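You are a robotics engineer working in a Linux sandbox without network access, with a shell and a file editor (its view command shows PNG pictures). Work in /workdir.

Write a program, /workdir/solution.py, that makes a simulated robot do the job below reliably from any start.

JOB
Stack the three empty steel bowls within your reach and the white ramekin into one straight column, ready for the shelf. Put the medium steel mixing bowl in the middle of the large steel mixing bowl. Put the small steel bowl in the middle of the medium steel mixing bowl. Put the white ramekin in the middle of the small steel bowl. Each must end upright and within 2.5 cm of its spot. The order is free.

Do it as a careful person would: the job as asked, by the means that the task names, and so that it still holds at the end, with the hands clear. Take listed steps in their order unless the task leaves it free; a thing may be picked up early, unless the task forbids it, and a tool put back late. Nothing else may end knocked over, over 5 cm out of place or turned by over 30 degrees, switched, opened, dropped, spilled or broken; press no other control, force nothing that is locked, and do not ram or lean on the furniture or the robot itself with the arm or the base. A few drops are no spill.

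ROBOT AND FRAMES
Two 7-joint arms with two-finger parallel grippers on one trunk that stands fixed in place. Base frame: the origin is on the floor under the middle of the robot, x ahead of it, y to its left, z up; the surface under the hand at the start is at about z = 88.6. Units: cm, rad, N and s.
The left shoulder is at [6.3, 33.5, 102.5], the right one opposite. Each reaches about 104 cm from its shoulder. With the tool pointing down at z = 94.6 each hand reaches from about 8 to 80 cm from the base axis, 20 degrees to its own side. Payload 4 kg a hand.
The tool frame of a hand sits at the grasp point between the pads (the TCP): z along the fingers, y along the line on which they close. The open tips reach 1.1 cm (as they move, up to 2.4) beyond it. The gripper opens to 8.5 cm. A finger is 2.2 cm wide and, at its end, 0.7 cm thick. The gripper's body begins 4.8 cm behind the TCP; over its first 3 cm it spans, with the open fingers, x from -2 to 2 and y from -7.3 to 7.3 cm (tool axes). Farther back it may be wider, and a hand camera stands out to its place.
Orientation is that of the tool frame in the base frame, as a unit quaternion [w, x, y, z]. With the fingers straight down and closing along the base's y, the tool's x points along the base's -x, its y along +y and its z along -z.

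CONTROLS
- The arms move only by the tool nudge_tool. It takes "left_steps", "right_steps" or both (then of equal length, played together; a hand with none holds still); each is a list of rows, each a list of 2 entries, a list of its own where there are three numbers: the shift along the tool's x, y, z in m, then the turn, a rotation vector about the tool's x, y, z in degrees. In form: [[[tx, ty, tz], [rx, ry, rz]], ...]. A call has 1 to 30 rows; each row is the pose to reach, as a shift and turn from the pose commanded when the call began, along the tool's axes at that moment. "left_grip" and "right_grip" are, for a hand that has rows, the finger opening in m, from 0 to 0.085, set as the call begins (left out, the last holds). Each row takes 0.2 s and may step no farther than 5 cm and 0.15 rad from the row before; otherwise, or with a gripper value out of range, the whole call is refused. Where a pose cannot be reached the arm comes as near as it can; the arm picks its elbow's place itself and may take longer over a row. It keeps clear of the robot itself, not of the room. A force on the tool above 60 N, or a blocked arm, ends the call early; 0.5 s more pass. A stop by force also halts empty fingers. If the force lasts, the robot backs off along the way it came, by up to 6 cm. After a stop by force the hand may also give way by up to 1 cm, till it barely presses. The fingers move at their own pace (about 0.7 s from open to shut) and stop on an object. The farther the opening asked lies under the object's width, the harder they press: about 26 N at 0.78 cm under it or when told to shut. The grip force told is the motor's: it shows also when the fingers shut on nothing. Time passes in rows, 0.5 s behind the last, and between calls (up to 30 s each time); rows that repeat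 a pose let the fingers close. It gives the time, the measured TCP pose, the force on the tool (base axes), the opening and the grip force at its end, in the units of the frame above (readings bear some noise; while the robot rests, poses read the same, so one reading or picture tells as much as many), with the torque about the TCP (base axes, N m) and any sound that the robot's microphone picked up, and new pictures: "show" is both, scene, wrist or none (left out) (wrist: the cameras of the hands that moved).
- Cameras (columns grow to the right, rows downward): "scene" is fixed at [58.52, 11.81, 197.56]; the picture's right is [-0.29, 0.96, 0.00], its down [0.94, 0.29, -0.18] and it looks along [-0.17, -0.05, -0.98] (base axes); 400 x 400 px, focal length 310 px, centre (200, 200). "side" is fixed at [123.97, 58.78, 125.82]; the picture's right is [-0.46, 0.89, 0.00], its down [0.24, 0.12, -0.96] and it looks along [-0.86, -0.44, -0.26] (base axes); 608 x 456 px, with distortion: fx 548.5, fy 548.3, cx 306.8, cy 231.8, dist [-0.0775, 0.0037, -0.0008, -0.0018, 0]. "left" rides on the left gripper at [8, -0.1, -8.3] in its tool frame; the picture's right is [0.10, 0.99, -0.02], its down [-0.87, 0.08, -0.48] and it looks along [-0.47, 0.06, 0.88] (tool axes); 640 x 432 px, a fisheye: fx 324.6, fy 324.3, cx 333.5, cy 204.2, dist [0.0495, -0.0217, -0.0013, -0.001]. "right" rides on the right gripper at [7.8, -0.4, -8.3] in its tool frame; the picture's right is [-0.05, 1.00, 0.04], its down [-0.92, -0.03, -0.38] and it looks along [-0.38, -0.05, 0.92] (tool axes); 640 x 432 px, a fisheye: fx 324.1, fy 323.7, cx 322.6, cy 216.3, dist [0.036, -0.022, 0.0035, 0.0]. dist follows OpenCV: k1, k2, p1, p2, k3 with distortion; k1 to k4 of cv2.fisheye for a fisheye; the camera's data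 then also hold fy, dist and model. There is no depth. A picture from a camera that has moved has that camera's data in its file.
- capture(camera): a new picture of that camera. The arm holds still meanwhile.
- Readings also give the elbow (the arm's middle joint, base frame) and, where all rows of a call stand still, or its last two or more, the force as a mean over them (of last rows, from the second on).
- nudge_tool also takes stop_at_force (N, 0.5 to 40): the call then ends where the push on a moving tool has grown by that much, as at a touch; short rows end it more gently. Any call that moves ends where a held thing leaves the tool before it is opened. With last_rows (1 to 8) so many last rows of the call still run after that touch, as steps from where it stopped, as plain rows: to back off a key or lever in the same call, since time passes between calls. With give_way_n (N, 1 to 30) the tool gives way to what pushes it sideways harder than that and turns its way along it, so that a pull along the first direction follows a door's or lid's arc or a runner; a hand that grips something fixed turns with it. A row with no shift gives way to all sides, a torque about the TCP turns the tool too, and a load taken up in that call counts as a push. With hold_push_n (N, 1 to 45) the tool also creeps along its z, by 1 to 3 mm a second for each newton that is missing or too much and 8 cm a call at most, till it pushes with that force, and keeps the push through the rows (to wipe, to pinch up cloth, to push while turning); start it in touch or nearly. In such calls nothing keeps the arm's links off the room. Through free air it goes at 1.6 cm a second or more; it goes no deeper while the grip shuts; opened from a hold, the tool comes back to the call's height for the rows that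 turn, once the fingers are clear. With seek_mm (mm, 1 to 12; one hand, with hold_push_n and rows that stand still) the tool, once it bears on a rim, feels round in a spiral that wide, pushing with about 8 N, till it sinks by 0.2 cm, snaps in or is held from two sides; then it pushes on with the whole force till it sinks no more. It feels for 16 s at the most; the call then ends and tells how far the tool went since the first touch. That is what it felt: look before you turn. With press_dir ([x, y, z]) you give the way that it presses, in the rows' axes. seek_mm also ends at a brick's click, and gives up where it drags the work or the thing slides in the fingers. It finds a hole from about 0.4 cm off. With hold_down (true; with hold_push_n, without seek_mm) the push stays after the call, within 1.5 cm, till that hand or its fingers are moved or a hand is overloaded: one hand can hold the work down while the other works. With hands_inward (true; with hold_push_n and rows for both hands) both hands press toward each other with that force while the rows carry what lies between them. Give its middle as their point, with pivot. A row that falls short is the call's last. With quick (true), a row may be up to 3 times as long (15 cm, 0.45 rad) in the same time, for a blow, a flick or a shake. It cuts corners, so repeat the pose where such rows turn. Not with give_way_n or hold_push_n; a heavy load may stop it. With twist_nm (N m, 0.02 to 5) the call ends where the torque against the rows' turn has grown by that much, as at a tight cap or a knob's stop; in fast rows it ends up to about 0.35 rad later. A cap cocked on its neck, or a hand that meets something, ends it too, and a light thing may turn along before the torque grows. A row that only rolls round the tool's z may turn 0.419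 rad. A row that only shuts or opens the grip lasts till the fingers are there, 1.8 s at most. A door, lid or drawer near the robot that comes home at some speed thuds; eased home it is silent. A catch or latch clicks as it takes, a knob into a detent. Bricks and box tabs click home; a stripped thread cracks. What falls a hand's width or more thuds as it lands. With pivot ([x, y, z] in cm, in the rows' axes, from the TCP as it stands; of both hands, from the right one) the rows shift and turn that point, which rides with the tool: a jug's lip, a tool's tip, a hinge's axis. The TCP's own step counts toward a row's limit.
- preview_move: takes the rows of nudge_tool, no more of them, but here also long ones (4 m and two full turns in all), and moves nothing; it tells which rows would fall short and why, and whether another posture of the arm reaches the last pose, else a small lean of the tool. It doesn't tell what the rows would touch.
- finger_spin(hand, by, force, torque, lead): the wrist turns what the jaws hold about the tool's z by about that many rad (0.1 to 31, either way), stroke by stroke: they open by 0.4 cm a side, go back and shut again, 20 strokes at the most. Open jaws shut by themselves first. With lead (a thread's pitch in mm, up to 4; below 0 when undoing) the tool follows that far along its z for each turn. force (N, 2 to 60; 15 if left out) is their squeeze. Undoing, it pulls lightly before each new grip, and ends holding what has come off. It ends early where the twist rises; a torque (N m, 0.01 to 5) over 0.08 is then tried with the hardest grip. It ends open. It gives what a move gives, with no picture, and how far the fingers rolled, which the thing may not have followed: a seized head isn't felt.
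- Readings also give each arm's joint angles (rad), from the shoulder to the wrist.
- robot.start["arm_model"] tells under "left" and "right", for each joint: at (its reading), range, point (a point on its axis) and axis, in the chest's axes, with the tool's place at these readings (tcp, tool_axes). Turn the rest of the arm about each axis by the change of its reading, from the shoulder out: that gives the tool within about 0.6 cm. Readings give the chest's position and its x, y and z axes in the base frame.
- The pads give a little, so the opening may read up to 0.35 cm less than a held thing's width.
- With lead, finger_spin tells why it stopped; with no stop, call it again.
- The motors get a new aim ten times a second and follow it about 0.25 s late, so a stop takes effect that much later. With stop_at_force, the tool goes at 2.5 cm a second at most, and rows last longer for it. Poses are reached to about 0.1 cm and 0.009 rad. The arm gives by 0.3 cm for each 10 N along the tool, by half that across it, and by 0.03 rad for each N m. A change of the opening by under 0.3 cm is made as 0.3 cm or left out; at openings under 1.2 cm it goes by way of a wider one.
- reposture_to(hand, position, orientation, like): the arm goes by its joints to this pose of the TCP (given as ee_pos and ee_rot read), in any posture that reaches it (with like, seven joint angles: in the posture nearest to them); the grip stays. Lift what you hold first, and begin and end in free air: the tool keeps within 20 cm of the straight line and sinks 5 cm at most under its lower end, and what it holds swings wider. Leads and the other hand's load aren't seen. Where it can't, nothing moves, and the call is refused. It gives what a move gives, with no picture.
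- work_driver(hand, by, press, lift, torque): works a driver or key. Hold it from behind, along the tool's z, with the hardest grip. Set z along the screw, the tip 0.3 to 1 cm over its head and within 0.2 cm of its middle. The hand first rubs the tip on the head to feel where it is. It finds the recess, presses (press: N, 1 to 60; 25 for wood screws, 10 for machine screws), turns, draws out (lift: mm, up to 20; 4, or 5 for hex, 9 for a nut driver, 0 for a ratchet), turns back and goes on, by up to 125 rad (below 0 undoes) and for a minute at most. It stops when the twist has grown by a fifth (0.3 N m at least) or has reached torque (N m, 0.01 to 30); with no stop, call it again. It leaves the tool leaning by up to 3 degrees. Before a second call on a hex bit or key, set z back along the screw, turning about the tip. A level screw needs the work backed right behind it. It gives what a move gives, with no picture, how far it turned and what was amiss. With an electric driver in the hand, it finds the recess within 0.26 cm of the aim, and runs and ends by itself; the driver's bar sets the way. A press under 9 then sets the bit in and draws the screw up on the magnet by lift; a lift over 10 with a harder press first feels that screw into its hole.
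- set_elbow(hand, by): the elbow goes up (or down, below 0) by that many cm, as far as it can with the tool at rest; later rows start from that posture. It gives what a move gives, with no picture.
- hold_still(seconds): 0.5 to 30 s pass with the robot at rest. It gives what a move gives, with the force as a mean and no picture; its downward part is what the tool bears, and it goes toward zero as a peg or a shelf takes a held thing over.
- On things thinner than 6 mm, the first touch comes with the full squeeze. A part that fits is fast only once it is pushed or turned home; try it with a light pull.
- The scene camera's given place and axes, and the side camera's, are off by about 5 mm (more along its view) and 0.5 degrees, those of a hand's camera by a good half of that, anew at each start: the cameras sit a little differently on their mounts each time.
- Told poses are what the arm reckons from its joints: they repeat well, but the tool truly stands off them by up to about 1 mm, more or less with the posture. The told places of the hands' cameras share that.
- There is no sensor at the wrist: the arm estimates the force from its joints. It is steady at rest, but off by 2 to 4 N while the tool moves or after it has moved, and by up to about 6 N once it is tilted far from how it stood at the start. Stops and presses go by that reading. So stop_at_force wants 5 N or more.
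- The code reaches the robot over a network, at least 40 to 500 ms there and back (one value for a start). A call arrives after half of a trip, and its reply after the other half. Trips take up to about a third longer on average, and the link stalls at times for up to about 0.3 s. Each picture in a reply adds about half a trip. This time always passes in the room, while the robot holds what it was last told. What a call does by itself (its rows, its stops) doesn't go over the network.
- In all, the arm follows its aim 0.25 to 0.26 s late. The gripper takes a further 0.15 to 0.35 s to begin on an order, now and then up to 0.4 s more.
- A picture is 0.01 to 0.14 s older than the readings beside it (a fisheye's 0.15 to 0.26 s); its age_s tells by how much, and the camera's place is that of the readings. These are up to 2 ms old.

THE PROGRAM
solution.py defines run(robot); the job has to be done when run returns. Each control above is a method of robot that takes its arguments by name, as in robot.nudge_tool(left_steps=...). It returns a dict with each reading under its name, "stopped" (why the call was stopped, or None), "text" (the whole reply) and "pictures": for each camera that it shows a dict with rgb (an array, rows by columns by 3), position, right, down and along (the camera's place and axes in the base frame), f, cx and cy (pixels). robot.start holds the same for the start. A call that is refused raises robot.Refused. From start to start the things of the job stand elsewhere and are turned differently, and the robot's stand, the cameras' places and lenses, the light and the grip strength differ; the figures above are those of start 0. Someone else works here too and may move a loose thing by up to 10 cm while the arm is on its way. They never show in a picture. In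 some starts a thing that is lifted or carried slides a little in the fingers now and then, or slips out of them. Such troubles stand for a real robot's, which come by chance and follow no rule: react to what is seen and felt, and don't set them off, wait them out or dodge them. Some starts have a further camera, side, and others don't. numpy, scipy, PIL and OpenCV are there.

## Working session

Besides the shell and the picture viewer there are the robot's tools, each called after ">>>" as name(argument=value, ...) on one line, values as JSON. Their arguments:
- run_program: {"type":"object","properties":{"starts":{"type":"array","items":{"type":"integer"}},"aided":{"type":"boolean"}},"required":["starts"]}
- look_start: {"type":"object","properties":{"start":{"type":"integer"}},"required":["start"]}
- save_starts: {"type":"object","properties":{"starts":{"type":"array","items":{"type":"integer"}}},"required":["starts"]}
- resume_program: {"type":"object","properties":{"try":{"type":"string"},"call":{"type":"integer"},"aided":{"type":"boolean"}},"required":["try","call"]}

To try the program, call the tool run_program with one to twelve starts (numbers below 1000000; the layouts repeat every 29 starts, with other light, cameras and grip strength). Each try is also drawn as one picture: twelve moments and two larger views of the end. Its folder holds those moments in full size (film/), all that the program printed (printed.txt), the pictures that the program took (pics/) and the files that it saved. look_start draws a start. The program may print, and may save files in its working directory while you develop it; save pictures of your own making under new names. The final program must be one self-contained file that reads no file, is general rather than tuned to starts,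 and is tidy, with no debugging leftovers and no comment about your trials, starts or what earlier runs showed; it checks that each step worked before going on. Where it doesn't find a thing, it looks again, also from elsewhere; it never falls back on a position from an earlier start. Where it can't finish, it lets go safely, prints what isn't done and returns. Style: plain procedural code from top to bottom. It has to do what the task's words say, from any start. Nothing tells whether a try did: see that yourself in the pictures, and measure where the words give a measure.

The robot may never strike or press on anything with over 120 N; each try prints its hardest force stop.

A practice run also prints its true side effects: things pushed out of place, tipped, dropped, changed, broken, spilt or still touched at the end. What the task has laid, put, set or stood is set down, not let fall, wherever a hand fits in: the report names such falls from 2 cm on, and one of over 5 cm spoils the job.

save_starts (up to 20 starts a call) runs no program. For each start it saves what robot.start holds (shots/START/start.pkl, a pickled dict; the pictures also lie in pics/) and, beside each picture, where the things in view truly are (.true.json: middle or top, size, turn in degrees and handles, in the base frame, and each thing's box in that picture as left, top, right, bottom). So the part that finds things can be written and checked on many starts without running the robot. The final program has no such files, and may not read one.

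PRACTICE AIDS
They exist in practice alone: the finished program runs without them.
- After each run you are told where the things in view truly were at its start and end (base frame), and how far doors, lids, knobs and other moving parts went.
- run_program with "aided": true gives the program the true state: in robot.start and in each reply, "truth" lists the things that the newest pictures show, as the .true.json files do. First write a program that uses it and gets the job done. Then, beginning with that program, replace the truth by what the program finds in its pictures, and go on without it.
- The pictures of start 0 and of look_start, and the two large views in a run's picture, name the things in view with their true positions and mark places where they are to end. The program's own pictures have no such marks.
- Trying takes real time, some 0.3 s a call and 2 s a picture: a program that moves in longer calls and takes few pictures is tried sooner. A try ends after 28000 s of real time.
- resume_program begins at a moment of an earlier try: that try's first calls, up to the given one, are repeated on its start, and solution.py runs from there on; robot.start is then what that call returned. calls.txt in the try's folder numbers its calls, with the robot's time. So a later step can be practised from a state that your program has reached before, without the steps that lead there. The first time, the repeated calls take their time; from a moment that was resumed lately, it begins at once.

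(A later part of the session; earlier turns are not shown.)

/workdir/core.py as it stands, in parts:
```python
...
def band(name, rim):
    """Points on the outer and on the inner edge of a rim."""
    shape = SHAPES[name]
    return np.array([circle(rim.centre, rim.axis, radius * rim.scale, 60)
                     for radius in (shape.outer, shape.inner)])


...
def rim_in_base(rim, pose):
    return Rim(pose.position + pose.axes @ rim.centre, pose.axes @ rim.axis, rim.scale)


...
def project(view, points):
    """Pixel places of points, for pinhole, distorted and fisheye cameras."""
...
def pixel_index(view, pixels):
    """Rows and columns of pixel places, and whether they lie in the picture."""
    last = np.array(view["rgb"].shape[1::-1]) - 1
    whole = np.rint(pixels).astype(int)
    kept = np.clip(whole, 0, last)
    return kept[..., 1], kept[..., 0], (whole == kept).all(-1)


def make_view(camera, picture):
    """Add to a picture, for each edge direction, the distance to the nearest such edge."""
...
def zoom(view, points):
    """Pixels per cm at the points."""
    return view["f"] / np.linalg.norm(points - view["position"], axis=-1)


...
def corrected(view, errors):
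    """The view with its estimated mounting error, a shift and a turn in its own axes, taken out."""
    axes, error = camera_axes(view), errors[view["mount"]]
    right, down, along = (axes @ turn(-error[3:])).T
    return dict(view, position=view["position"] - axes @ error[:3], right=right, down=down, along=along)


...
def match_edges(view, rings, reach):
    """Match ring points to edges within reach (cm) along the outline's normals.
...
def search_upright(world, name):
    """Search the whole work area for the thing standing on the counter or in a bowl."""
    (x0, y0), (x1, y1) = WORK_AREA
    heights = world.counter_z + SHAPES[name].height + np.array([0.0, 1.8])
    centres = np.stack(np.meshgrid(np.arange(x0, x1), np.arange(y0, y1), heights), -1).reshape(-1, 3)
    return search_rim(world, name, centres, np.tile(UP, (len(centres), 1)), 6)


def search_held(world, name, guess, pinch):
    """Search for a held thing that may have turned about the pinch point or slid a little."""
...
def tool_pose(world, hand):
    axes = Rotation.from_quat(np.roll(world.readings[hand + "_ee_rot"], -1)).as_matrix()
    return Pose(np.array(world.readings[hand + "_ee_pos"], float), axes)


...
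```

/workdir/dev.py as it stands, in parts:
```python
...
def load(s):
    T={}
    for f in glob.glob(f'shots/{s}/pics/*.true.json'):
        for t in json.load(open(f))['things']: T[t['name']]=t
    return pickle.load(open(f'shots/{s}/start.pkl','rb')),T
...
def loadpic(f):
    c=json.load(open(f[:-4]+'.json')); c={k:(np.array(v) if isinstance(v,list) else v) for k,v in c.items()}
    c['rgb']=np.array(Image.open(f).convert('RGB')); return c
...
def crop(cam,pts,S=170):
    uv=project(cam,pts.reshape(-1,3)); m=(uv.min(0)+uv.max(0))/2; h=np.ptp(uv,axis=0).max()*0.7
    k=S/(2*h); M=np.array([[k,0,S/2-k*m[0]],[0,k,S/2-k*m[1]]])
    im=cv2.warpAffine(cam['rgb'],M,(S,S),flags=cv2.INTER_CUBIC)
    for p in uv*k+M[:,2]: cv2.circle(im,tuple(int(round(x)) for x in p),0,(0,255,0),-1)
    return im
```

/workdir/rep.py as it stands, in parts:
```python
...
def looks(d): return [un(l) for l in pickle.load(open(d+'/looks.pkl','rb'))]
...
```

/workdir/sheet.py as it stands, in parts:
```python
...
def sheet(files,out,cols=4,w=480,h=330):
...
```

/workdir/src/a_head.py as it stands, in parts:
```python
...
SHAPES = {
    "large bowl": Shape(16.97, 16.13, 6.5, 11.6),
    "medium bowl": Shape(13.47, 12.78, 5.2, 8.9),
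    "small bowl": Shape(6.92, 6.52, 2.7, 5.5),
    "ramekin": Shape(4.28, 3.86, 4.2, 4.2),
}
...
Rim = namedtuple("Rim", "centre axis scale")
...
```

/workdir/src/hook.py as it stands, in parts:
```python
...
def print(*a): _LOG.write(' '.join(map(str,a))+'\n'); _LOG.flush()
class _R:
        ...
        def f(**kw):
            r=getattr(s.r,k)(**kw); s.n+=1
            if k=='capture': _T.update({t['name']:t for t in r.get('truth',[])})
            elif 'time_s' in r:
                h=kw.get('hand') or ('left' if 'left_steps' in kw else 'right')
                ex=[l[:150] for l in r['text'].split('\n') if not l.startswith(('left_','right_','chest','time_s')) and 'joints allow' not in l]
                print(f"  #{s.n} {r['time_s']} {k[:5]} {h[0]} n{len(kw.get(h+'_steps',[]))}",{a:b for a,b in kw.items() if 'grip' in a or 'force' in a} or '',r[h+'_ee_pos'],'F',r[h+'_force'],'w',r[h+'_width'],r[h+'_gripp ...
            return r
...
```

```bash
cd /workdir && cat src/hook.py build.sh rep.py dev.py sheet.py
```

```text
import pickle as _pk, time as _tm
_N={'large bowl':'large steel mixing bowl','medium bowl':'steel mixing bowl','small bowl':'small steel bowl','ramekin':'ramekin'}
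_T={}; _L=[]; _F={}; _LOG=open('log.txt','w')
def print(*a): _LOG.write(' '.join(map(str,a))+'\n'); _LOG.flush()
class _R:
    def __init__(s,r): s.r=r; s.start=r.start; s.Refused=r.Refused; s.n=0
    def __getattr__(s,k):
        def f(**kw):
            r=getattr(s.r,k)(**kw); s.n+=1
            if k=='capture': _T.update({t['name']:t for t in r.get('truth',[])})
            elif 'time_s' in r:
                h=kw.get('hand') or ('left' if 'left_steps' in kw else 'right')
                ex=[l[:150] for l in r['text'].split('\n') if not l.startswith(('left_','right_','chest','time_s')) and 'joints allow' not in l]
                print(f"  #{s.n} {r['time_s']} {k[:5]} {h[0]} n{len(kw.get(h+'_steps',[]))}",{a:b for a,b in kw.items() if 'grip' in a or 'force' in a} or '',r[h+'_ee_pos'],'F',r[h+'_force'],'w',r[h+'_width'],r[h+'_gripper_force'],'q',np.round(r[h+'_joint angles'],1).tolist(),ex or '')
            return r
        return f
_fit0,_look0,_run0,_plan0=fit_rim,look,run,plan_grip
def fit_rim(w,n,g):
    f=_fit0(w,n,g); _F.setdefault(n,[]).append(f); return f
def plan_grip(*a):
    g=_plan0(*a); print('PLAN',a[1],g and (round(g.cost,1),g.hand,round(np.degrees(g.bearing)),g.side)); return g
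def look(w,*a,**k):
    import copy
    _T.clear(); _F.clear(); pre=copy.deepcopy({k:v for k,v in vars(w).items() if k not in('robot','views','readings')}); pre['readings']={k:v for k,v in w.readings.items() if k!='pictures'}
    t0=_tm.process_time(); out=_look0(w,*a,**k)
    _L.append(dict(pre=pre,call=w.robot.n,truth=dict(_T),cams=len(w.views),args=(a,k),rims=dict(w.rims)))
    def plain(o):
        if isinstance(o,tuple) and hasattr(o,'_fields'): return ('NT',type(o).__name__,tuple(o))
        if isinstance(o,SimpleNamespace): return SimpleNamespace(**plain(vars(o)))
        if isinstance(o,dict): return {a:plain(b) for a,b in o.items()}
        return o
    _L[-1]=plain(_L[-1]); _pk.dump(_L,open('looks.pkl','wb'))
    o=f'LOOK{len(_L)-1} #{w.robot.n} {_tm.process_time()-t0:.1f}s'
    for n in NAMES:
        if n not in _F: continue
        r=w.rims.get(n); o+=f" | {n[0]}{'*' if w.held and w.held.name==n else ''}{'' if n in w.seen else ' UNSEEN'}"
        if r is None: o+=f" {max(f.support for f in _F[n]):.2f}"; continue
        o+=f" {max([f.support for f in _F[n] if np.linalg.norm(f.rim.centre-r.centre)<2],default=0):.2f}/{max([f.support for f in _F[n] if np.linalg.norm(f.rim.centre-r.centre)>2],default=0):.2f} t{np.degrees(tilt_of(r.axis)):.0f}"
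        c=r.centre-r.axis*SHAPES[n].height/2
        if _N[n] in _T:
            t=_T[_N[n]]; e=c-t['centre']; o+=f"({t['tilt']}) e{e[0]:+.1f}{e[1]:+.1f}{e[2]:+.1f}"+(' BAD' if np.linalg.norm(e)>1 and n in w.seen else '')
        else: o+=' @%.1f,%.1f,%.1f'%tuple(c)
    print(o); return out
def run(robot): _run0(_R(robot))
cat src/a_head.py src/b_see.py src/c_move.py src/d_job.py > core.py
if [ "$1" = final ]; then cp core.py solution.py; else cat core.py src/hook.py $2 > solution.py; fi
python3 -c "import core"
import os; os.environ['OMP_NUM_THREADS']='1'; os.environ['OPENBLAS_NUM_THREADS']='1'
import pickle,glob,numpy as np,dev,core
from types import SimpleNamespace
def un(o):
    if isinstance(o,tuple) and len(o)==3 and isinstance(o[0],str) and o[0]=='NT': return getattr(core,o[1])(*o[2])
    if isinstance(o,SimpleNamespace): return SimpleNamespace(**un(vars(o)))
    if isinstance(o,dict): return {a:un(b) for a,b in o.items()}
    return o
def looks(d): return [un(l) for l in pickle.load(open(d+'/looks.pkl','rb'))]
def pics(d,l):
    out={}
    for c in range(l['call']-l['cams']+1,l['call']+1):
        f=glob.glob(f'{d}/pics/{c:03d}_*.png')[0]; out[f[:-4].split('_')[-1]]=dev.loadpic(f)
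    return out
import json,glob,pickle,numpy as np,cv2
from PIL import Image
def load(s):
    T={}
    for f in glob.glob(f'shots/{s}/pics/*.true.json'):
        for t in json.load(open(f))['things']: T[t['name']]=t
    return pickle.load(open(f'shots/{s}/start.pkl','rb')),T
NAMES={'large':'large steel mixing bowl','medium':'steel mixing bowl','small':'small steel bowl','ramekin':'ramekin'}
def project(cam,P):
    d=np.asarray(P,float)-np.asarray(cam['position'])
    x,y,z=d@np.asarray(cam['right']),d@np.asarray(cam['down']),d@np.asarray(cam['along'])
    k=cam.get('dist')
    if cam.get('model')=='fisheye':
        r=np.hypot(x,y)+1e-9; t=np.arctan2(r,z); t2=t*t
        s=t*(1+t2*(k[0]+t2*(k[1]+t2*(k[2]+t2*k[3]))))/r
        u,v=x*s,y*s
    else:
        u,v=x/z,y/z
        if k is not None:
            r2=u*u+v*v; s=1+r2*(k[0]+r2*(k[1]+r2*k[4]))
            u,v=u*s+2*k[2]*u*v+k[3]*(r2+2*u*u),v*s+k[2]*(r2+2*v*v)+2*k[3]*u*v
    return np.stack([cam['cx']+cam['f']*u,cam['cy']+cam.get('fy',cam['f'])*v],-1)
def trim(t,n=60,s=1,z=None):
    a=np.linspace(0,2*np.pi,n,endpoint=False); y=np.radians(t['yaw'])
    p=np.stack([t['size'][0]/2*np.cos(a)*s,t['size'][1]/2*np.sin(a)*s],1)@np.array([[np.cos(y),np.sin(y)],[-np.sin(y),np.cos(y)]])
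    return np.c_[p+t['centre'][:2],np.full(n,t['foot_top_z'][1] if z is None else z)]
def loadpic(f):
    c=json.load(open(f[:-4]+'.json')); c={k:(np.array(v) if isinstance(v,list) else v) for k,v in c.items()}
    c['rgb']=np.array(Image.open(f).convert('RGB')); return c
N={'large bowl':'large steel mixing bowl','medium bowl':'steel mixing bowl','small bowl':'small steel bowl','ramekin':'ramekin'}
def crop(cam,pts,S=170):
    uv=project(cam,pts.reshape(-1,3)); m=(uv.min(0)+uv.max(0))/2; h=np.ptp(uv,axis=0).max()*0.7
    k=S/(2*h); M=np.array([[k,0,S/2-k*m[0]],[0,k,S/2-k*m[1]]])
    im=cv2.warpAffine(cam['rgb'],M,(S,S),flags=cv2.INTER_CUBIC)
    for p in uv*k+M[:,2]: cv2.circle(im,tuple(int(round(x)) for x in p),0,(0,255,0),-1)
    return im
import sys,glob,numpy as np,cv2
from PIL import Image
def sheet(files,out,cols=4,w=480,h=330):
    ims=[]
    for f in files:
        a=np.array(Image.open(f).convert('RGB')) if isinstance(f,str) else f
        k=min(w/a.shape[1],h/a.shape[0]); a=cv2.resize(a,None,fx=k,fy=k,interpolation=cv2.INTER_AREA if k<1 else cv2.INTER_CUBIC)[:h,:w]
        b=np.zeros((h,w,3),np.uint8); b[:a.shape[0],:a.shape[1]]=a
        if isinstance(f,str): cv2.putText(b,f.split('/')[-1],(3,14),0,.5,(0,255,255),1)
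        ims.append(b)
    while len(ims)%cols: ims.append(ims[0]*0)
    Image.fromarray(np.vstack([np.hstack(ims[i:i+cols]) for i in range(0,len(ims),cols)])).save(out)
if __name__=='__main__': sheet(sys.argv[2:],sys.argv[1])
```

```bash
cd /workdir && python3 - <<'E'
s=open('rep.py').read()
i=s.index('def pics')
s=s[:i]+'''def files(d,k):
    L=looks(d); fs=[f for f in sorted(glob.glob(d+'/pics/*.png')) if not f.split('/')[-1].startswith('000')]
    a=sum(l['cams'] for l in L[:k]); return fs[a:a+L[k]['cams']]
def pics(d,k): return {f[:-4].split('_')[-1]:dev.loadpic(f) for f in files(d,k)}
'''
open('rep.py','w').write(s)
E
cat runs/006_start8/log.txt | cut -c1-260; python3 -c "
import rep,sheet
d='runs/006_start8'
print(len(rep.looks(d)))
sheet.sheet(rep.files(d,2)+rep.files(d,3)+rep.files(d,4),'pics/a.png')"
```

```text
  #1 1.6 nudge l n5  [39.92, 22.7, 124.02] F [1.4, 0.7, -0.2] w 8.53 0.1 q [0.1, 0.2, -0.2, 1.1, 0.0, 1.9, 2.8] 
  #2 6.0 repos l n0  [35.99, 42.03, 124.02] F [-0.8, 0.2, 0.3] w 8.53 0.0 q [-1.0, -0.1, 0.1, 1.6, -0.7, 1.7, 1.6] 
  #3 11.6 nudge r n24  [35.99, -42.05, 123.95] F [-0.6, 1.4, -0.9] w 8.53 0.1 q [0.0, -0.2, 0.8, 1.6, -0.6, 1.6, 1.4] 
LOOK0 #7 2.9s | l 0.66/0.00 t0(0) e-0.2-0.3+0.1 | m 0.48/0.22 t0(0) e-0.2-0.1+0.2 | s 0.66/0.00 t1(0) e-0.1-0.1+0.1 | r 0.71/0.40 t2(0) e-0.0-0.3+0.2
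PLAN medium bowl (np.float64(0.0), 'left', 159, -1)
  #8 19.9 repos r n0  [36.01, -54.16, 123.88] F [-0.6, 2.4, -1.4] w 8.53 0.1 q [-1.1, 0.1, 0.1, 1.3, -0.7, 1.9, 1.8] 
  #9 24.6 nudge l n18 {'left_grip': 0.05} [54.91, 14.33, 112.87] F [-1.1, 0.7, 0.5] w 5.04 0.1 q [-0.0, 0.3, -0.6, 1.3, 0.2, 1.2, -1.7] 
LOOK1 #13 3.0s | l 0.58/0.00 t0(0) e-0.2-0.2+0.0 | m 0.62/0.18 t0(0) e+0.1-0.1+0.2 | s 0.63/0.24 t1(0) e+0.3-0.1+0.3 | r 0.70/0.26 t1(0) e+0.2-0.1+0.4
  #14 31.4 nudge l n8  [55.05, 14.4, 101.99] F [-0.7, -0.5, -0.2] w 5.04 0.1 q [-0.0, 0.4, -0.5, 1.6, 0.3, 0.9, -1.8] 
LOOK2 #18 2.9s | l 0.57/0.00 t0(0) e+0.0-0.1+0.1 | m 0.58/0.31 t0(0) e+0.1-0.1+0.2 | s 0.61/0.33 t0(0) e+0.3-0.1+0.2 | r 0.71/0.35 t1(0) e+0.3-0.2+0.4
  #19 37.0 nudge l n4  [55.46, 14.37, 101.06] F [-0.4, -0.1, -0.2] w 5.04 0.1 q [-0.0, 0.4, -0.5, 1.6, 0.3, 0.8, -1.8] 
  #20 39.5 nudge l n9 {'stop_at_force': 8} [56.73, 13.87, 97.26] F [-0.8, 1.2, -0.1] w 5.04 0.0 q [0.0, 0.4, -0.5, 1.7, 0.3, 0.8, -1.8] 
  #21 42.0 nudge l n1 {'left_grip': 0.0} [56.67, 13.88, 97.34] F [-2.8, 1.1, -2.2] w 1.37 25.7 q [0.0, 0.4, -0.5, 1.7, 0.3, 0.8, -1.8] 
  #22 46.2 nudge l n12  [56.61, 13.99, 111.9] F [-2.2, 1.2, -3.7] w 1.73 25.9 q [-0.0, 0.3, -0.5, 1.3, 0.2, 1.2, -1.7] 
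LOOK3 #26 2.7s | l 0.55/0.00 t0(0) e+0.1-0.1+0.1 | m* 0.58/0.31 t29(28) e+0.0-0.2+0.4 | s 0.66/0.27 t1(0) e+0.3-0.1+0.3 | r 0.58/0.33 t1(0) e+0.3-0.1+0.5
  #27 53.0 nudge l n10  [54.95, 14.54, 112.38] F [-0.3, -1.3, -2.0] w 1.76 25.9 q [-0.2, 0.0, -0.5, 1.9, 0.1, 0.3, -1.6] 
  #28 55.6 nudge l n14  [46.5, -5.45, 112.69] F [-0.9, 1.5, 0.5] w 0.0 21.0 q [0.2, 0.1, -0.7, 1.8, 0.4, 0.4, -2.0] ['stopped in row 10 (left hand): the held thing left the tool; the commanded pose is now the measured one']
LOOK4 #32 2.8s | l 0.58/0.00 t0(0) e-0.1-0.2-0.1 | m* UNSEEN 0.09/0.18 t1(1) e-12.5-17.0+14.6 | s 0.66/0.31 t1(0) e+0.2-0.2+0.2 | r 0.71/0.38 t1(0) e+0.2+0.0+0.4
5
```

View /workdir/pics/a.png

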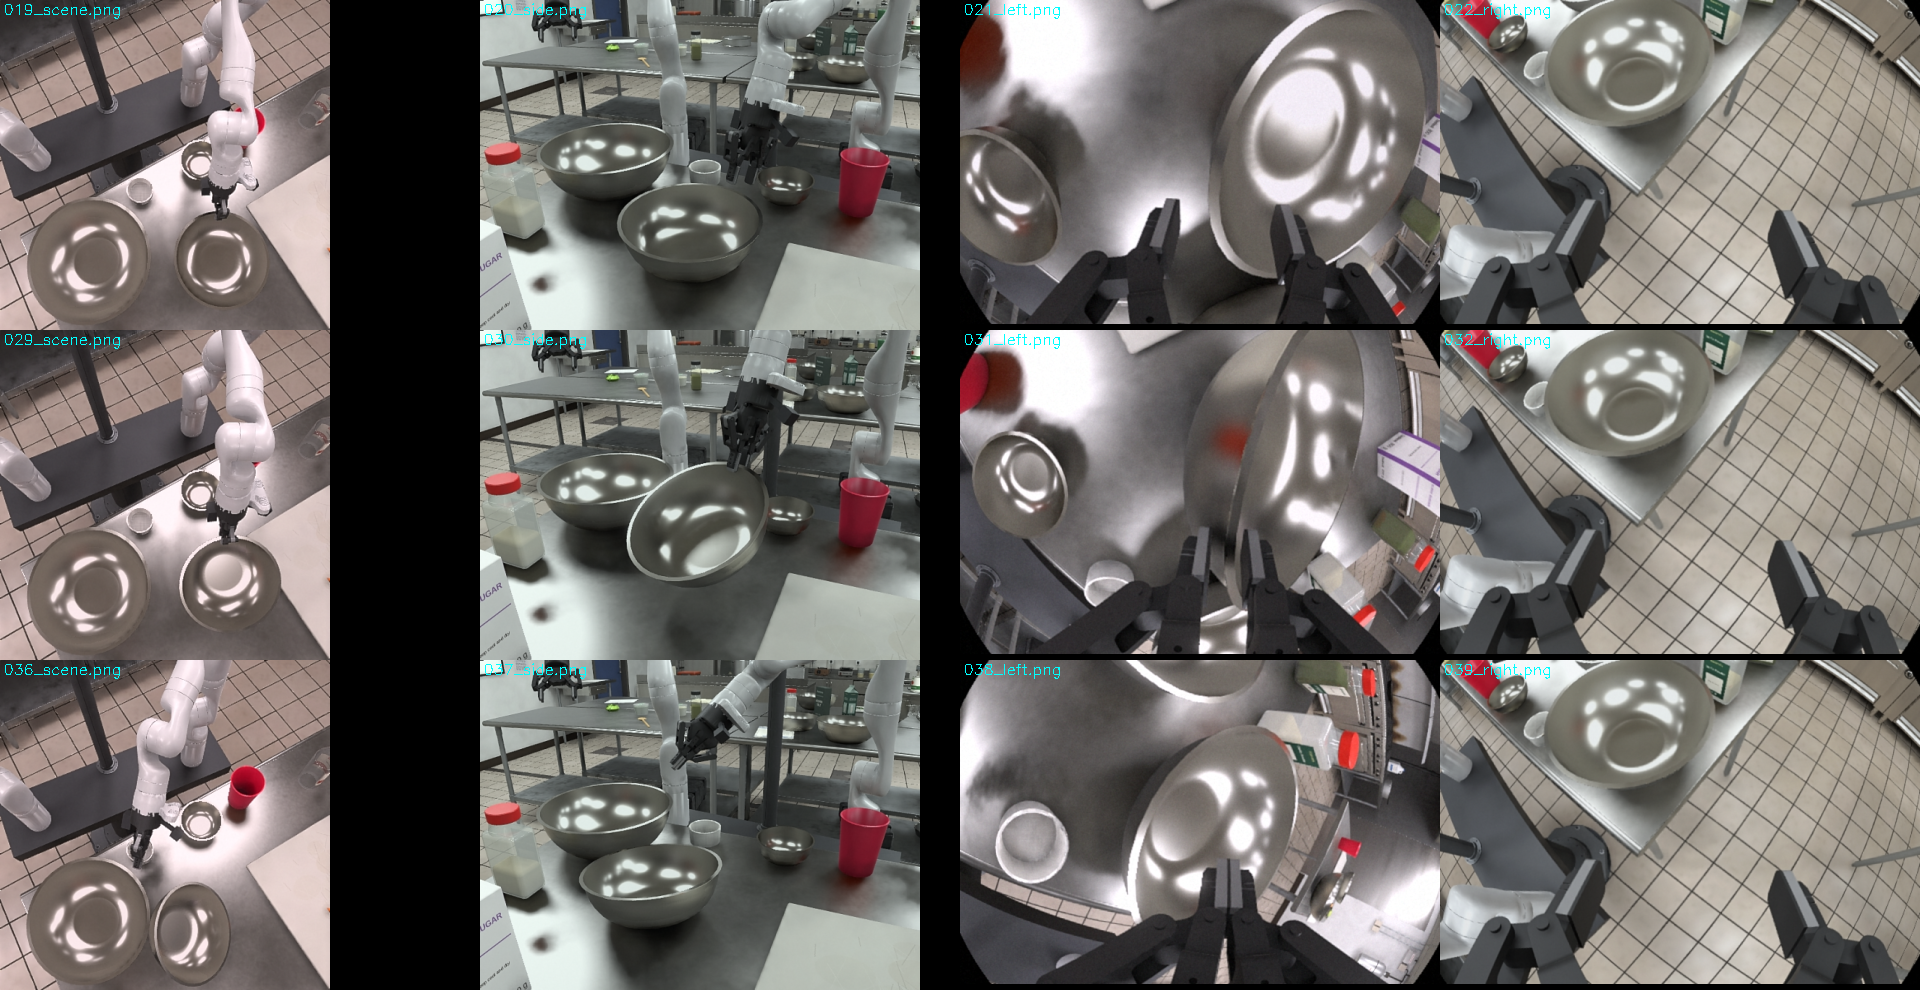

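```bash
cd /workdir && nproc && free -g | head -2 && cp -r src src_v1 && cat > fp.py <<'E'
import rep,core,sys,glob,pickle,numpy as np,dev
from types import SimpleNamespace
from multiprocessing import Pool
def job(a):
    d,k=a; l=rep.looks(d)[k]; w=SimpleNamespace(**l['pre']); P=rep.pics(d,k)
    w.views=[core.make_view(c,P[c]) for c in core.CAMERAS if c in P]
    out=[]; f0=core.fit_rim; F=[]
    def ff(w,n,g): f=f0(w,n,g); F.append(f); return f
    core.fit_rim=ff
    for n in core.NAMES:
        F.clear()
        if dev.N[n] not in l['truth']: continue
        held=bool(w.held and w.held.name==n)
        if held:
            p=core.tool_pose(w,w.held.hand); core.search_held(w,n,core.rim_in_base(w.held.rim,p),p.position)
        else: core.search_upright(w,n)
        for f in F:
            c=f.rim.centre-f.rim.axis*core.SHAPES[n].height/2
            out.append(dict(d=d,k=k,n=n,held=held,err=np.linalg.norm(c-l['truth'][dev.N[n]]['centre']),sup=f.support,rim=tuple(f.rim),errors=f.errors))
    core.fit_rim=f0
    return out
if __name__=='__main__':
    J=[(d,k) for d in sorted(glob.glob('runs/00[56]_*')) for k in range(len(rep.looks(d)))]
    with Pool(3) as p: R=sum(p.map(job,J),[])
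    pickle.dump(R,open('fp.pkl','wb')); print(len(J),len(R))
E
time python3 fp.py
```

```text
2
               total        used        free      shared  buff/cache   available
Mem:               3           0           3           0           0           3
226 5242
real	4m57.226s
user	9m45.035s
sys	0m2.371s
```

```bash
cd /workdir && cat > fp2.py <<'E'
import rep,core,sys,glob,pickle,numpy as np,dev,itertools
R=pickle.load(open('fp.pkl','rb'))
R=[r for r in R if r['sup']>0.25]
for (d,k),g in itertools.groupby(R,lambda r:(r['d'],r['k'])):
    P=rep.pics(d,k); V=[core.make_view(c,P[c]) for c in core.CAMERAS if c in P]
    for r in g:
        rim=core.Rim(*r['rim']); rings=core.band(r['n'],rim); S=[];X=[];C=[];I=[];Z=[]
        for v in V:
            v=core.corrected(v,r['errors']); m,gr,f=core.match_edges(v,rings,0.12); f=f&np.roll(f,1,-1)&np.roll(f,-1,-1); S.append(f.mean())
            rows,cols,ins=core.pixel_index(v,core.project(v,rings.mean(0))); I.append(ins.mean()); C.append(v['rgb'][rows,cols]); Z.append(core.zoom(v,rim.centre))
        r.update(S=np.array(S),C=np.array(C),I=np.array(I),Z=np.array(Z))
pickle.dump(R,open('fp2.pkl','wb'))
E
time python3 fp2.py; cat > fp3.py <<'E'
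import rep,core,pickle,numpy as np,dev,sheet,cv2
R=pickle.load(open('fp2.pkl','rb'))
F=sorted([r for r in R if r['err']>2.5],key=lambda r:-r['sup'])
ims=[];done=set()
for r in F:
    key=(r['d'],r['n'],tuple(np.round(r['rim'][0]/6)))
    if key in done: continue
    done.add(key)
    print(r['d'],r['k'],r['n'],r['held'],round(r['err'],1),round(r['sup'],2),r['S'].round(2),r['rim'][0].round(0))
    P=rep.pics(r['d'],r['k'])
    for c in core.CAMERAS: ims.append(dev.crop(P[c],core.band(r['n'],core.Rim(*r['rim']))[:,::2],150))
    if len(done)==18: break
sheet.sheet(ims,'pics/a.png',12,150,150)
E
python3 fp3.py
```

```text
runs/005_start2 14 ramekin False 55.1 0.6 [0.8  0.01 0.   0.41] [ 87. -40.  95.]
runs/006_start9 0 small bowl False 47.9 0.59 [0.79 0.45 0.18 0.32] [ 44. -33.  94.]
runs/006_start7 10 ramekin False 2.5 0.55 [0.02 0.04 0.74 0.36] [47. 17. 94.]
runs/005_start3 13 ramekin False 64.7 0.55 [0.78 0.34 0.02 0.  ] [ 80. -29.  93.]
runs/006_start10 0 small bowl False 47.1 0.54 [0.79 0.32 0.   0.  ] [ 47. -15.  96.]
runs/006_start10 7 medium bowl True 3.0 0.54 [0.51 0.68 0.12 0.08] [ 48. -17. 115.]
runs/006_start9 22 ramekin False 2.9 0.53 [0.14 0.28 0.86 0.2 ] [ 46. -35.  95.]
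runs/005_start2 0 small bowl False 44.8 0.52 [0.78 0.3  0.24 0.  ] [ 46. -24.  97.]
runs/005_start3 2 ramekin False 4.1 0.52 [0.01 0.85 0.19 0.02] [33. 16. 95.]
runs/006_start10 7 ramekin False 65.7 0.51 [0.22 0.   0.02 0.78] [ 96. -23.  95.]
runs/006_start9 13 ramekin False 57.3 0.5 [0.01 0.73 0.28 0.05] [ 48. -54.  95.]
runs/006_start4 19 ramekin False 3.2 0.5 [0.18 0.23 0.82 0.18] [ 50. -28.  94.]
runs/005_start2 1 ramekin False 3.0 0.49 [0.   0.74 0.21 0.  ] [51.  3. 95.]
runs/006_start10 6 ramekin False 3.1 0.49 [0.07 0.15 0.04 0.85] [42. 11. 94.]
runs/005_start2 5 ramekin False 55.8 0.48 [0.9  0.   0.09 0.03] [ 87. -40.  93.]
runs/005_start2 22 medium bowl False 3.2 0.48 [0.2  0.45 0.63 0.07] [ 46. -20. 100.]
runs/006_start5 2 ramekin False 27.7 0.47 [0.03 0.42 0.41 0.3 ] [ 44. -32.  96.]
runs/006_start9 4 small bowl False 46.8 0.47 [0.8  0.22 0.   0.  ] [ 46. -32.  95.]
real	1m4.504s
user	1m4.492s
sys	0m0.897s
```

View /workdir/pics/a.png

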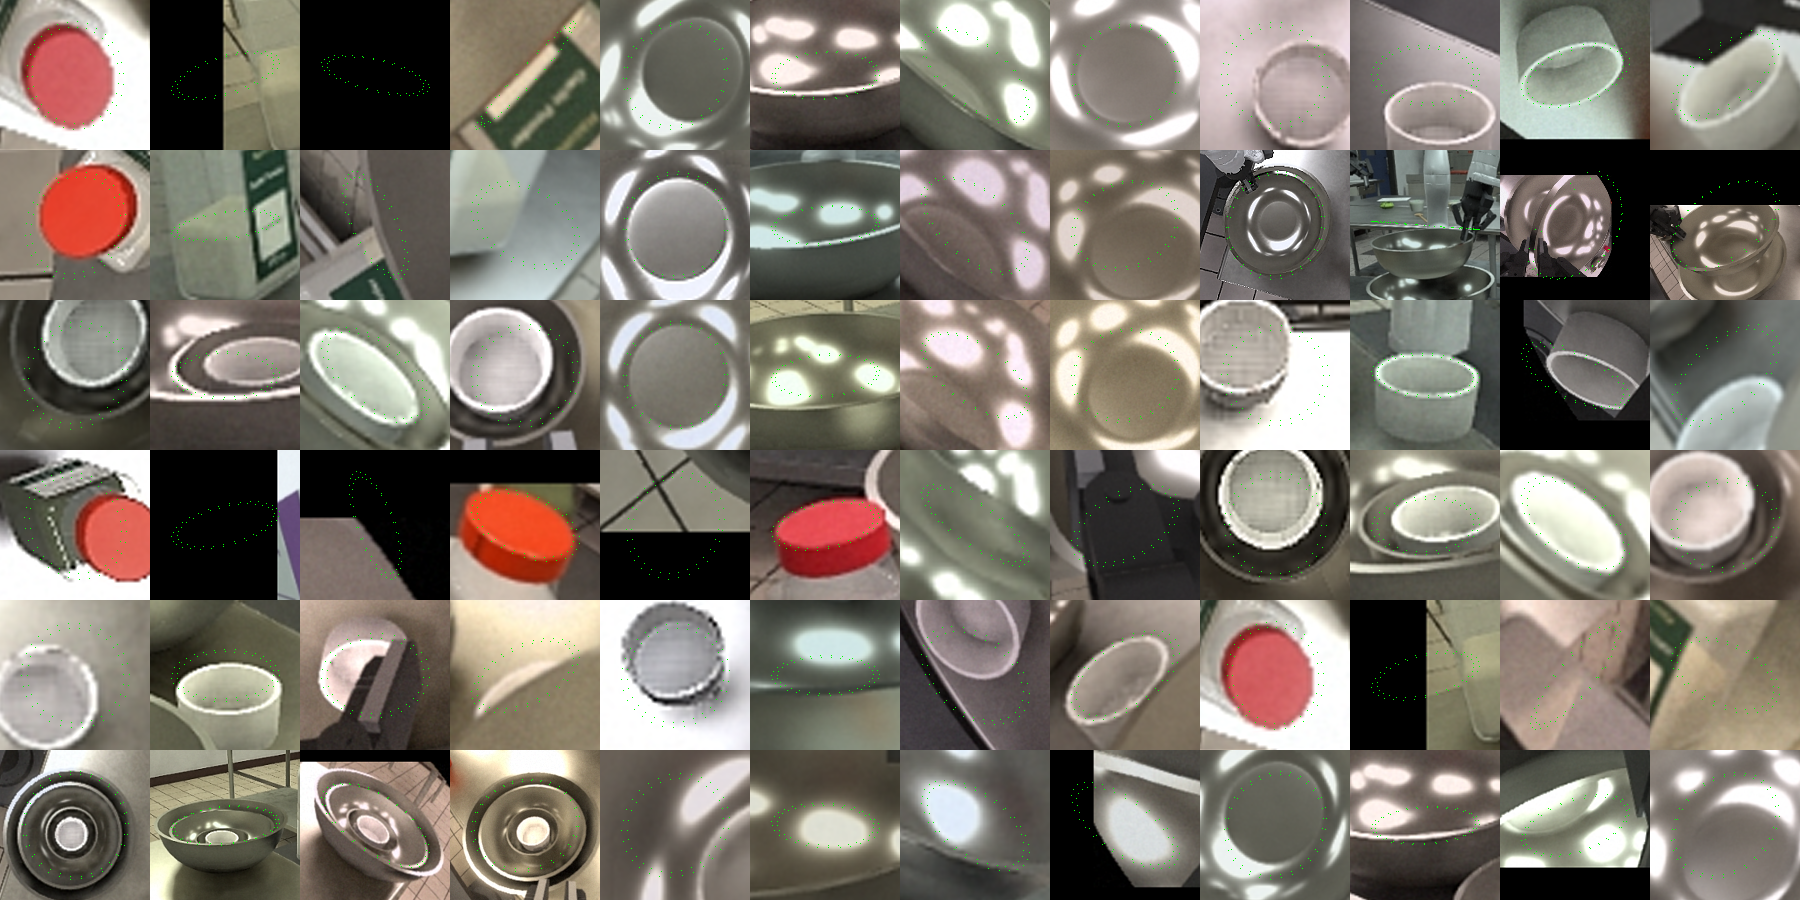

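```bash
cd /workdir && cat > fp4.py <<'E'
import core,pickle,numpy as np,itertools
R=pickle.load(open('fp2.pkl','rb'))
M={'top2':lambda S,I:np.sort(S)[-2:].mean(),'geo2':lambda S,I:np.sqrt(np.sort(S)[-2:].prod()),'second':lambda S,I:np.sort(S)[-2],
'top3':lambda S,I:np.sort(S)[-3:].mean(),'w121':lambda S,I:np.sort(S)[-3:]@[.3,.5,.2],'23':lambda S,I:np.sort(S)[-3:-1].mean(),'all':lambda S,I:S.mean(),
'rest':lambda S,I:np.sort(S)[:-1].mean(),'ins':lambda S,I:S.sum()/max(I.sum(),2.5)}
for sel in ([0,1,2,3],[0,2,3]):
  for mn,m in M.items():
    o=f'{mn:7s}'
    for n in core.NAMES:
        T=[];F=[];D=[]
        for key,g in itertools.groupby([r for r in R if r['n']==n],lambda r:(r['d'],r['k'])):
            g=list(g); sc=lambda r:m(r['S'][sel],r['I'][sel])-max(np.sort(r['S'])[-2:].mean()-r['sup']-0.08,0)
            t=max([sc(r) for r in g if r['err']<1],default=None); f=max([sc(r) for r in g if r['err']>2],default=0)
            F.append(f)
            if t is not None: T.append(t); D.append(t-f)
        o+=' | %s T %.2f %.2f %.2f F %.2f %.2f D %.2f'%(n[0],min(T),np.percentile(T,5),np.median(T),np.percentile(F,97),max(F),min(D))
    print(o)
  print()
E
python3 fp4.py
```

```text
top2    | l T 0.30 0.41 0.56 F 0.43 0.47 D 0.04 | m T 0.40 0.49 0.63 F 0.48 0.59 D -0.02 | s T 0.36 0.44 0.62 F 0.51 0.62 D -0.03 | r T 0.49 0.54 0.72 F 0.55 0.62 D 0.04
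geo2    | l T 0.30 0.40 0.55 F 0.39 0.44 D 0.05 | m T 0.40 0.48 0.63 F 0.45 0.59 D -0.02 | s T 0.36 0.43 0.62 F 0.47 0.60 D 0.02 | r T 0.49 0.54 0.71 F 0.49 0.60 D 0.04
second  | l T 0.23 0.31 0.49 F 0.30 0.35 D 0.07 | m T 0.33 0.42 0.59 F 0.37 0.51 D 0.02 | s T 0.29 0.39 0.57 F 0.38 0.48 D 0.07 | r T 0.40 0.49 0.67 F 0.40 0.46 D 0.06
top3    | l T 0.23 0.33 0.47 F 0.32 0.41 D 0.06 | m T 0.32 0.41 0.54 F 0.38 0.44 D 0.01 | s T 0.32 0.39 0.56 F 0.37 0.52 D 0.01 | r T 0.41 0.49 0.65 F 0.39 0.51 D 0.07
w121    | l T 0.22 0.31 0.46 F 0.28 0.37 D 0.06 | m T 0.31 0.40 0.54 F 0.36 0.43 D 0.02 | s T 0.30 0.38 0.54 F 0.33 0.48 D 0.06 | r T 0.41 0.49 0.64 F 0.37 0.49 D 0.08
23      | l T 0.15 0.22 0.41 F 0.20 0.30 D 0.05 | m T 0.26 0.33 0.48 F 0.31 0.33 D 0.05 | s T 0.25 0.30 0.50 F 0.26 0.38 D 0.05 | r T 0.27 0.41 0.60 F 0.34 0.44 D 0.00
all     | l T 0.19 0.26 0.39 F 0.26 0.33 D 0.06 | m T 0.27 0.32 0.45 F 0.30 0.35 D 0.01 | s T 0.24 0.30 0.47 F 0.28 0.43 D 0.00 | r T 0.31 0.41 0.54 F 0.34 0.44 D 0.03
rest    | l T 0.11 0.16 0.31 F 0.16 0.22 D 0.05 | m T 0.18 0.24 0.38 F 0.23 0.27 D 0.03 | s T 0.17 0.20 0.40 F 0.18 0.31 D 0.04 | r T 0.18 0.31 0.48 F 0.28 0.33 D -0.04
ins     | l T 0.24 0.33 0.47 F 0.32 0.37 D 0.08 | m T 0.30 0.41 0.53 F 0.34 0.43 D -0.00 | s T 0.26 0.35 0.52 F 0.33 0.43 D -0.01 | r T 0.31 0.43 0.60 F 0.38 0.48 D 0.03

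top2    | l T 0.15 0.22 0.42 F 0.24 0.36 D 0.05 | m T 0.29 0.35 0.52 F 0.40 0.46 D 0.05 | s T 0.25 0.37 0.56 F 0.41 0.55 D -0.11 | r T 0.27 0.44 0.64 F 0.50 0.62 D -0.09
geo2    | l T 0.06 0.16 0.41 F 0.22 0.36 D 0.03 | m T 0.11 0.27 0.51 F 0.35 0.44 D -0.02 | s T 0.11 0.28 0.55 F 0.33 0.51 D -0.19 | r T 0.08 0.40 0.64 F 0.44 0.60 D -0.33
second  | l T 0.01 0.08 0.37 F 0.17 0.31 D -0.01 | m T 0.02 0.12 0.43 F 0.28 0.35 D -0.05 | s T 0.02 0.12 0.50 F 0.26 0.44 D -0.13 | r T 0.01 0.29 0.59 F 0.39 0.46 D -0.28
top3    | l T 0.11 0.16 0.33 F 0.18 0.27 D 0.05 | m T 0.20 0.25 0.41 F 0.28 0.34 D 0.03 | s T 0.17 0.25 0.46 F 0.29 0.43 D -0.07 | r T 0.18 0.32 0.52 F 0.38 0.51 D -0.07
w121    | l T 0.09 0.12 0.32 F 0.17 0.24 D 0.03 | m T 0.15 0.19 0.39 F 0.25 0.32 D 0.04 | s T 0.13 0.20 0.45 F 0.22 0.37 D -0.08 | r T 0.11 0.29 0.52 F 0.36 0.46 D -0.13
23      | l T 0.00 0.05 0.25 F 0.13 0.18 D -0.00 | m T 0.01 0.07 0.30 F 0.20 0.26 D -0.02 | s T 0.01 0.06 0.39 F 0.15 0.25 D -0.07 | r T 0.00 0.17 0.45 F 0.32 0.35 D -0.18
all     | l T 0.11 0.16 0.33 F 0.18 0.27 D 0.05 | m T 0.20 0.25 0.41 F 0.28 0.34 D 0.03 | s T 0.17 0.25 0.46 F 0.29 0.43 D -0.07 | r T 0.18 0.32 0.52 F 0.38 0.51 D -0.07
rest    | l T 0.00 0.05 0.25 F 0.13 0.18 D -0.00 | m T 0.01 0.07 0.30 F 0.20 0.26 D -0.02 | s T 0.01 0.06 0.39 F 0.15 0.25 D -0.07 | r T 0.00 0.17 0.45 F 0.32 0.35 D -0.18
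ins     | l T 0.13 0.19 0.39 F 0.21 0.29 D 0.06 | m T 0.24 0.30 0.46 F 0.31 0.36 D 0.04 | s T 0.20 0.29 0.49 F 0.32 0.43 D -0.05 | r T 0.21 0.35 0.55 F 0.39 0.51 D -0.06
```

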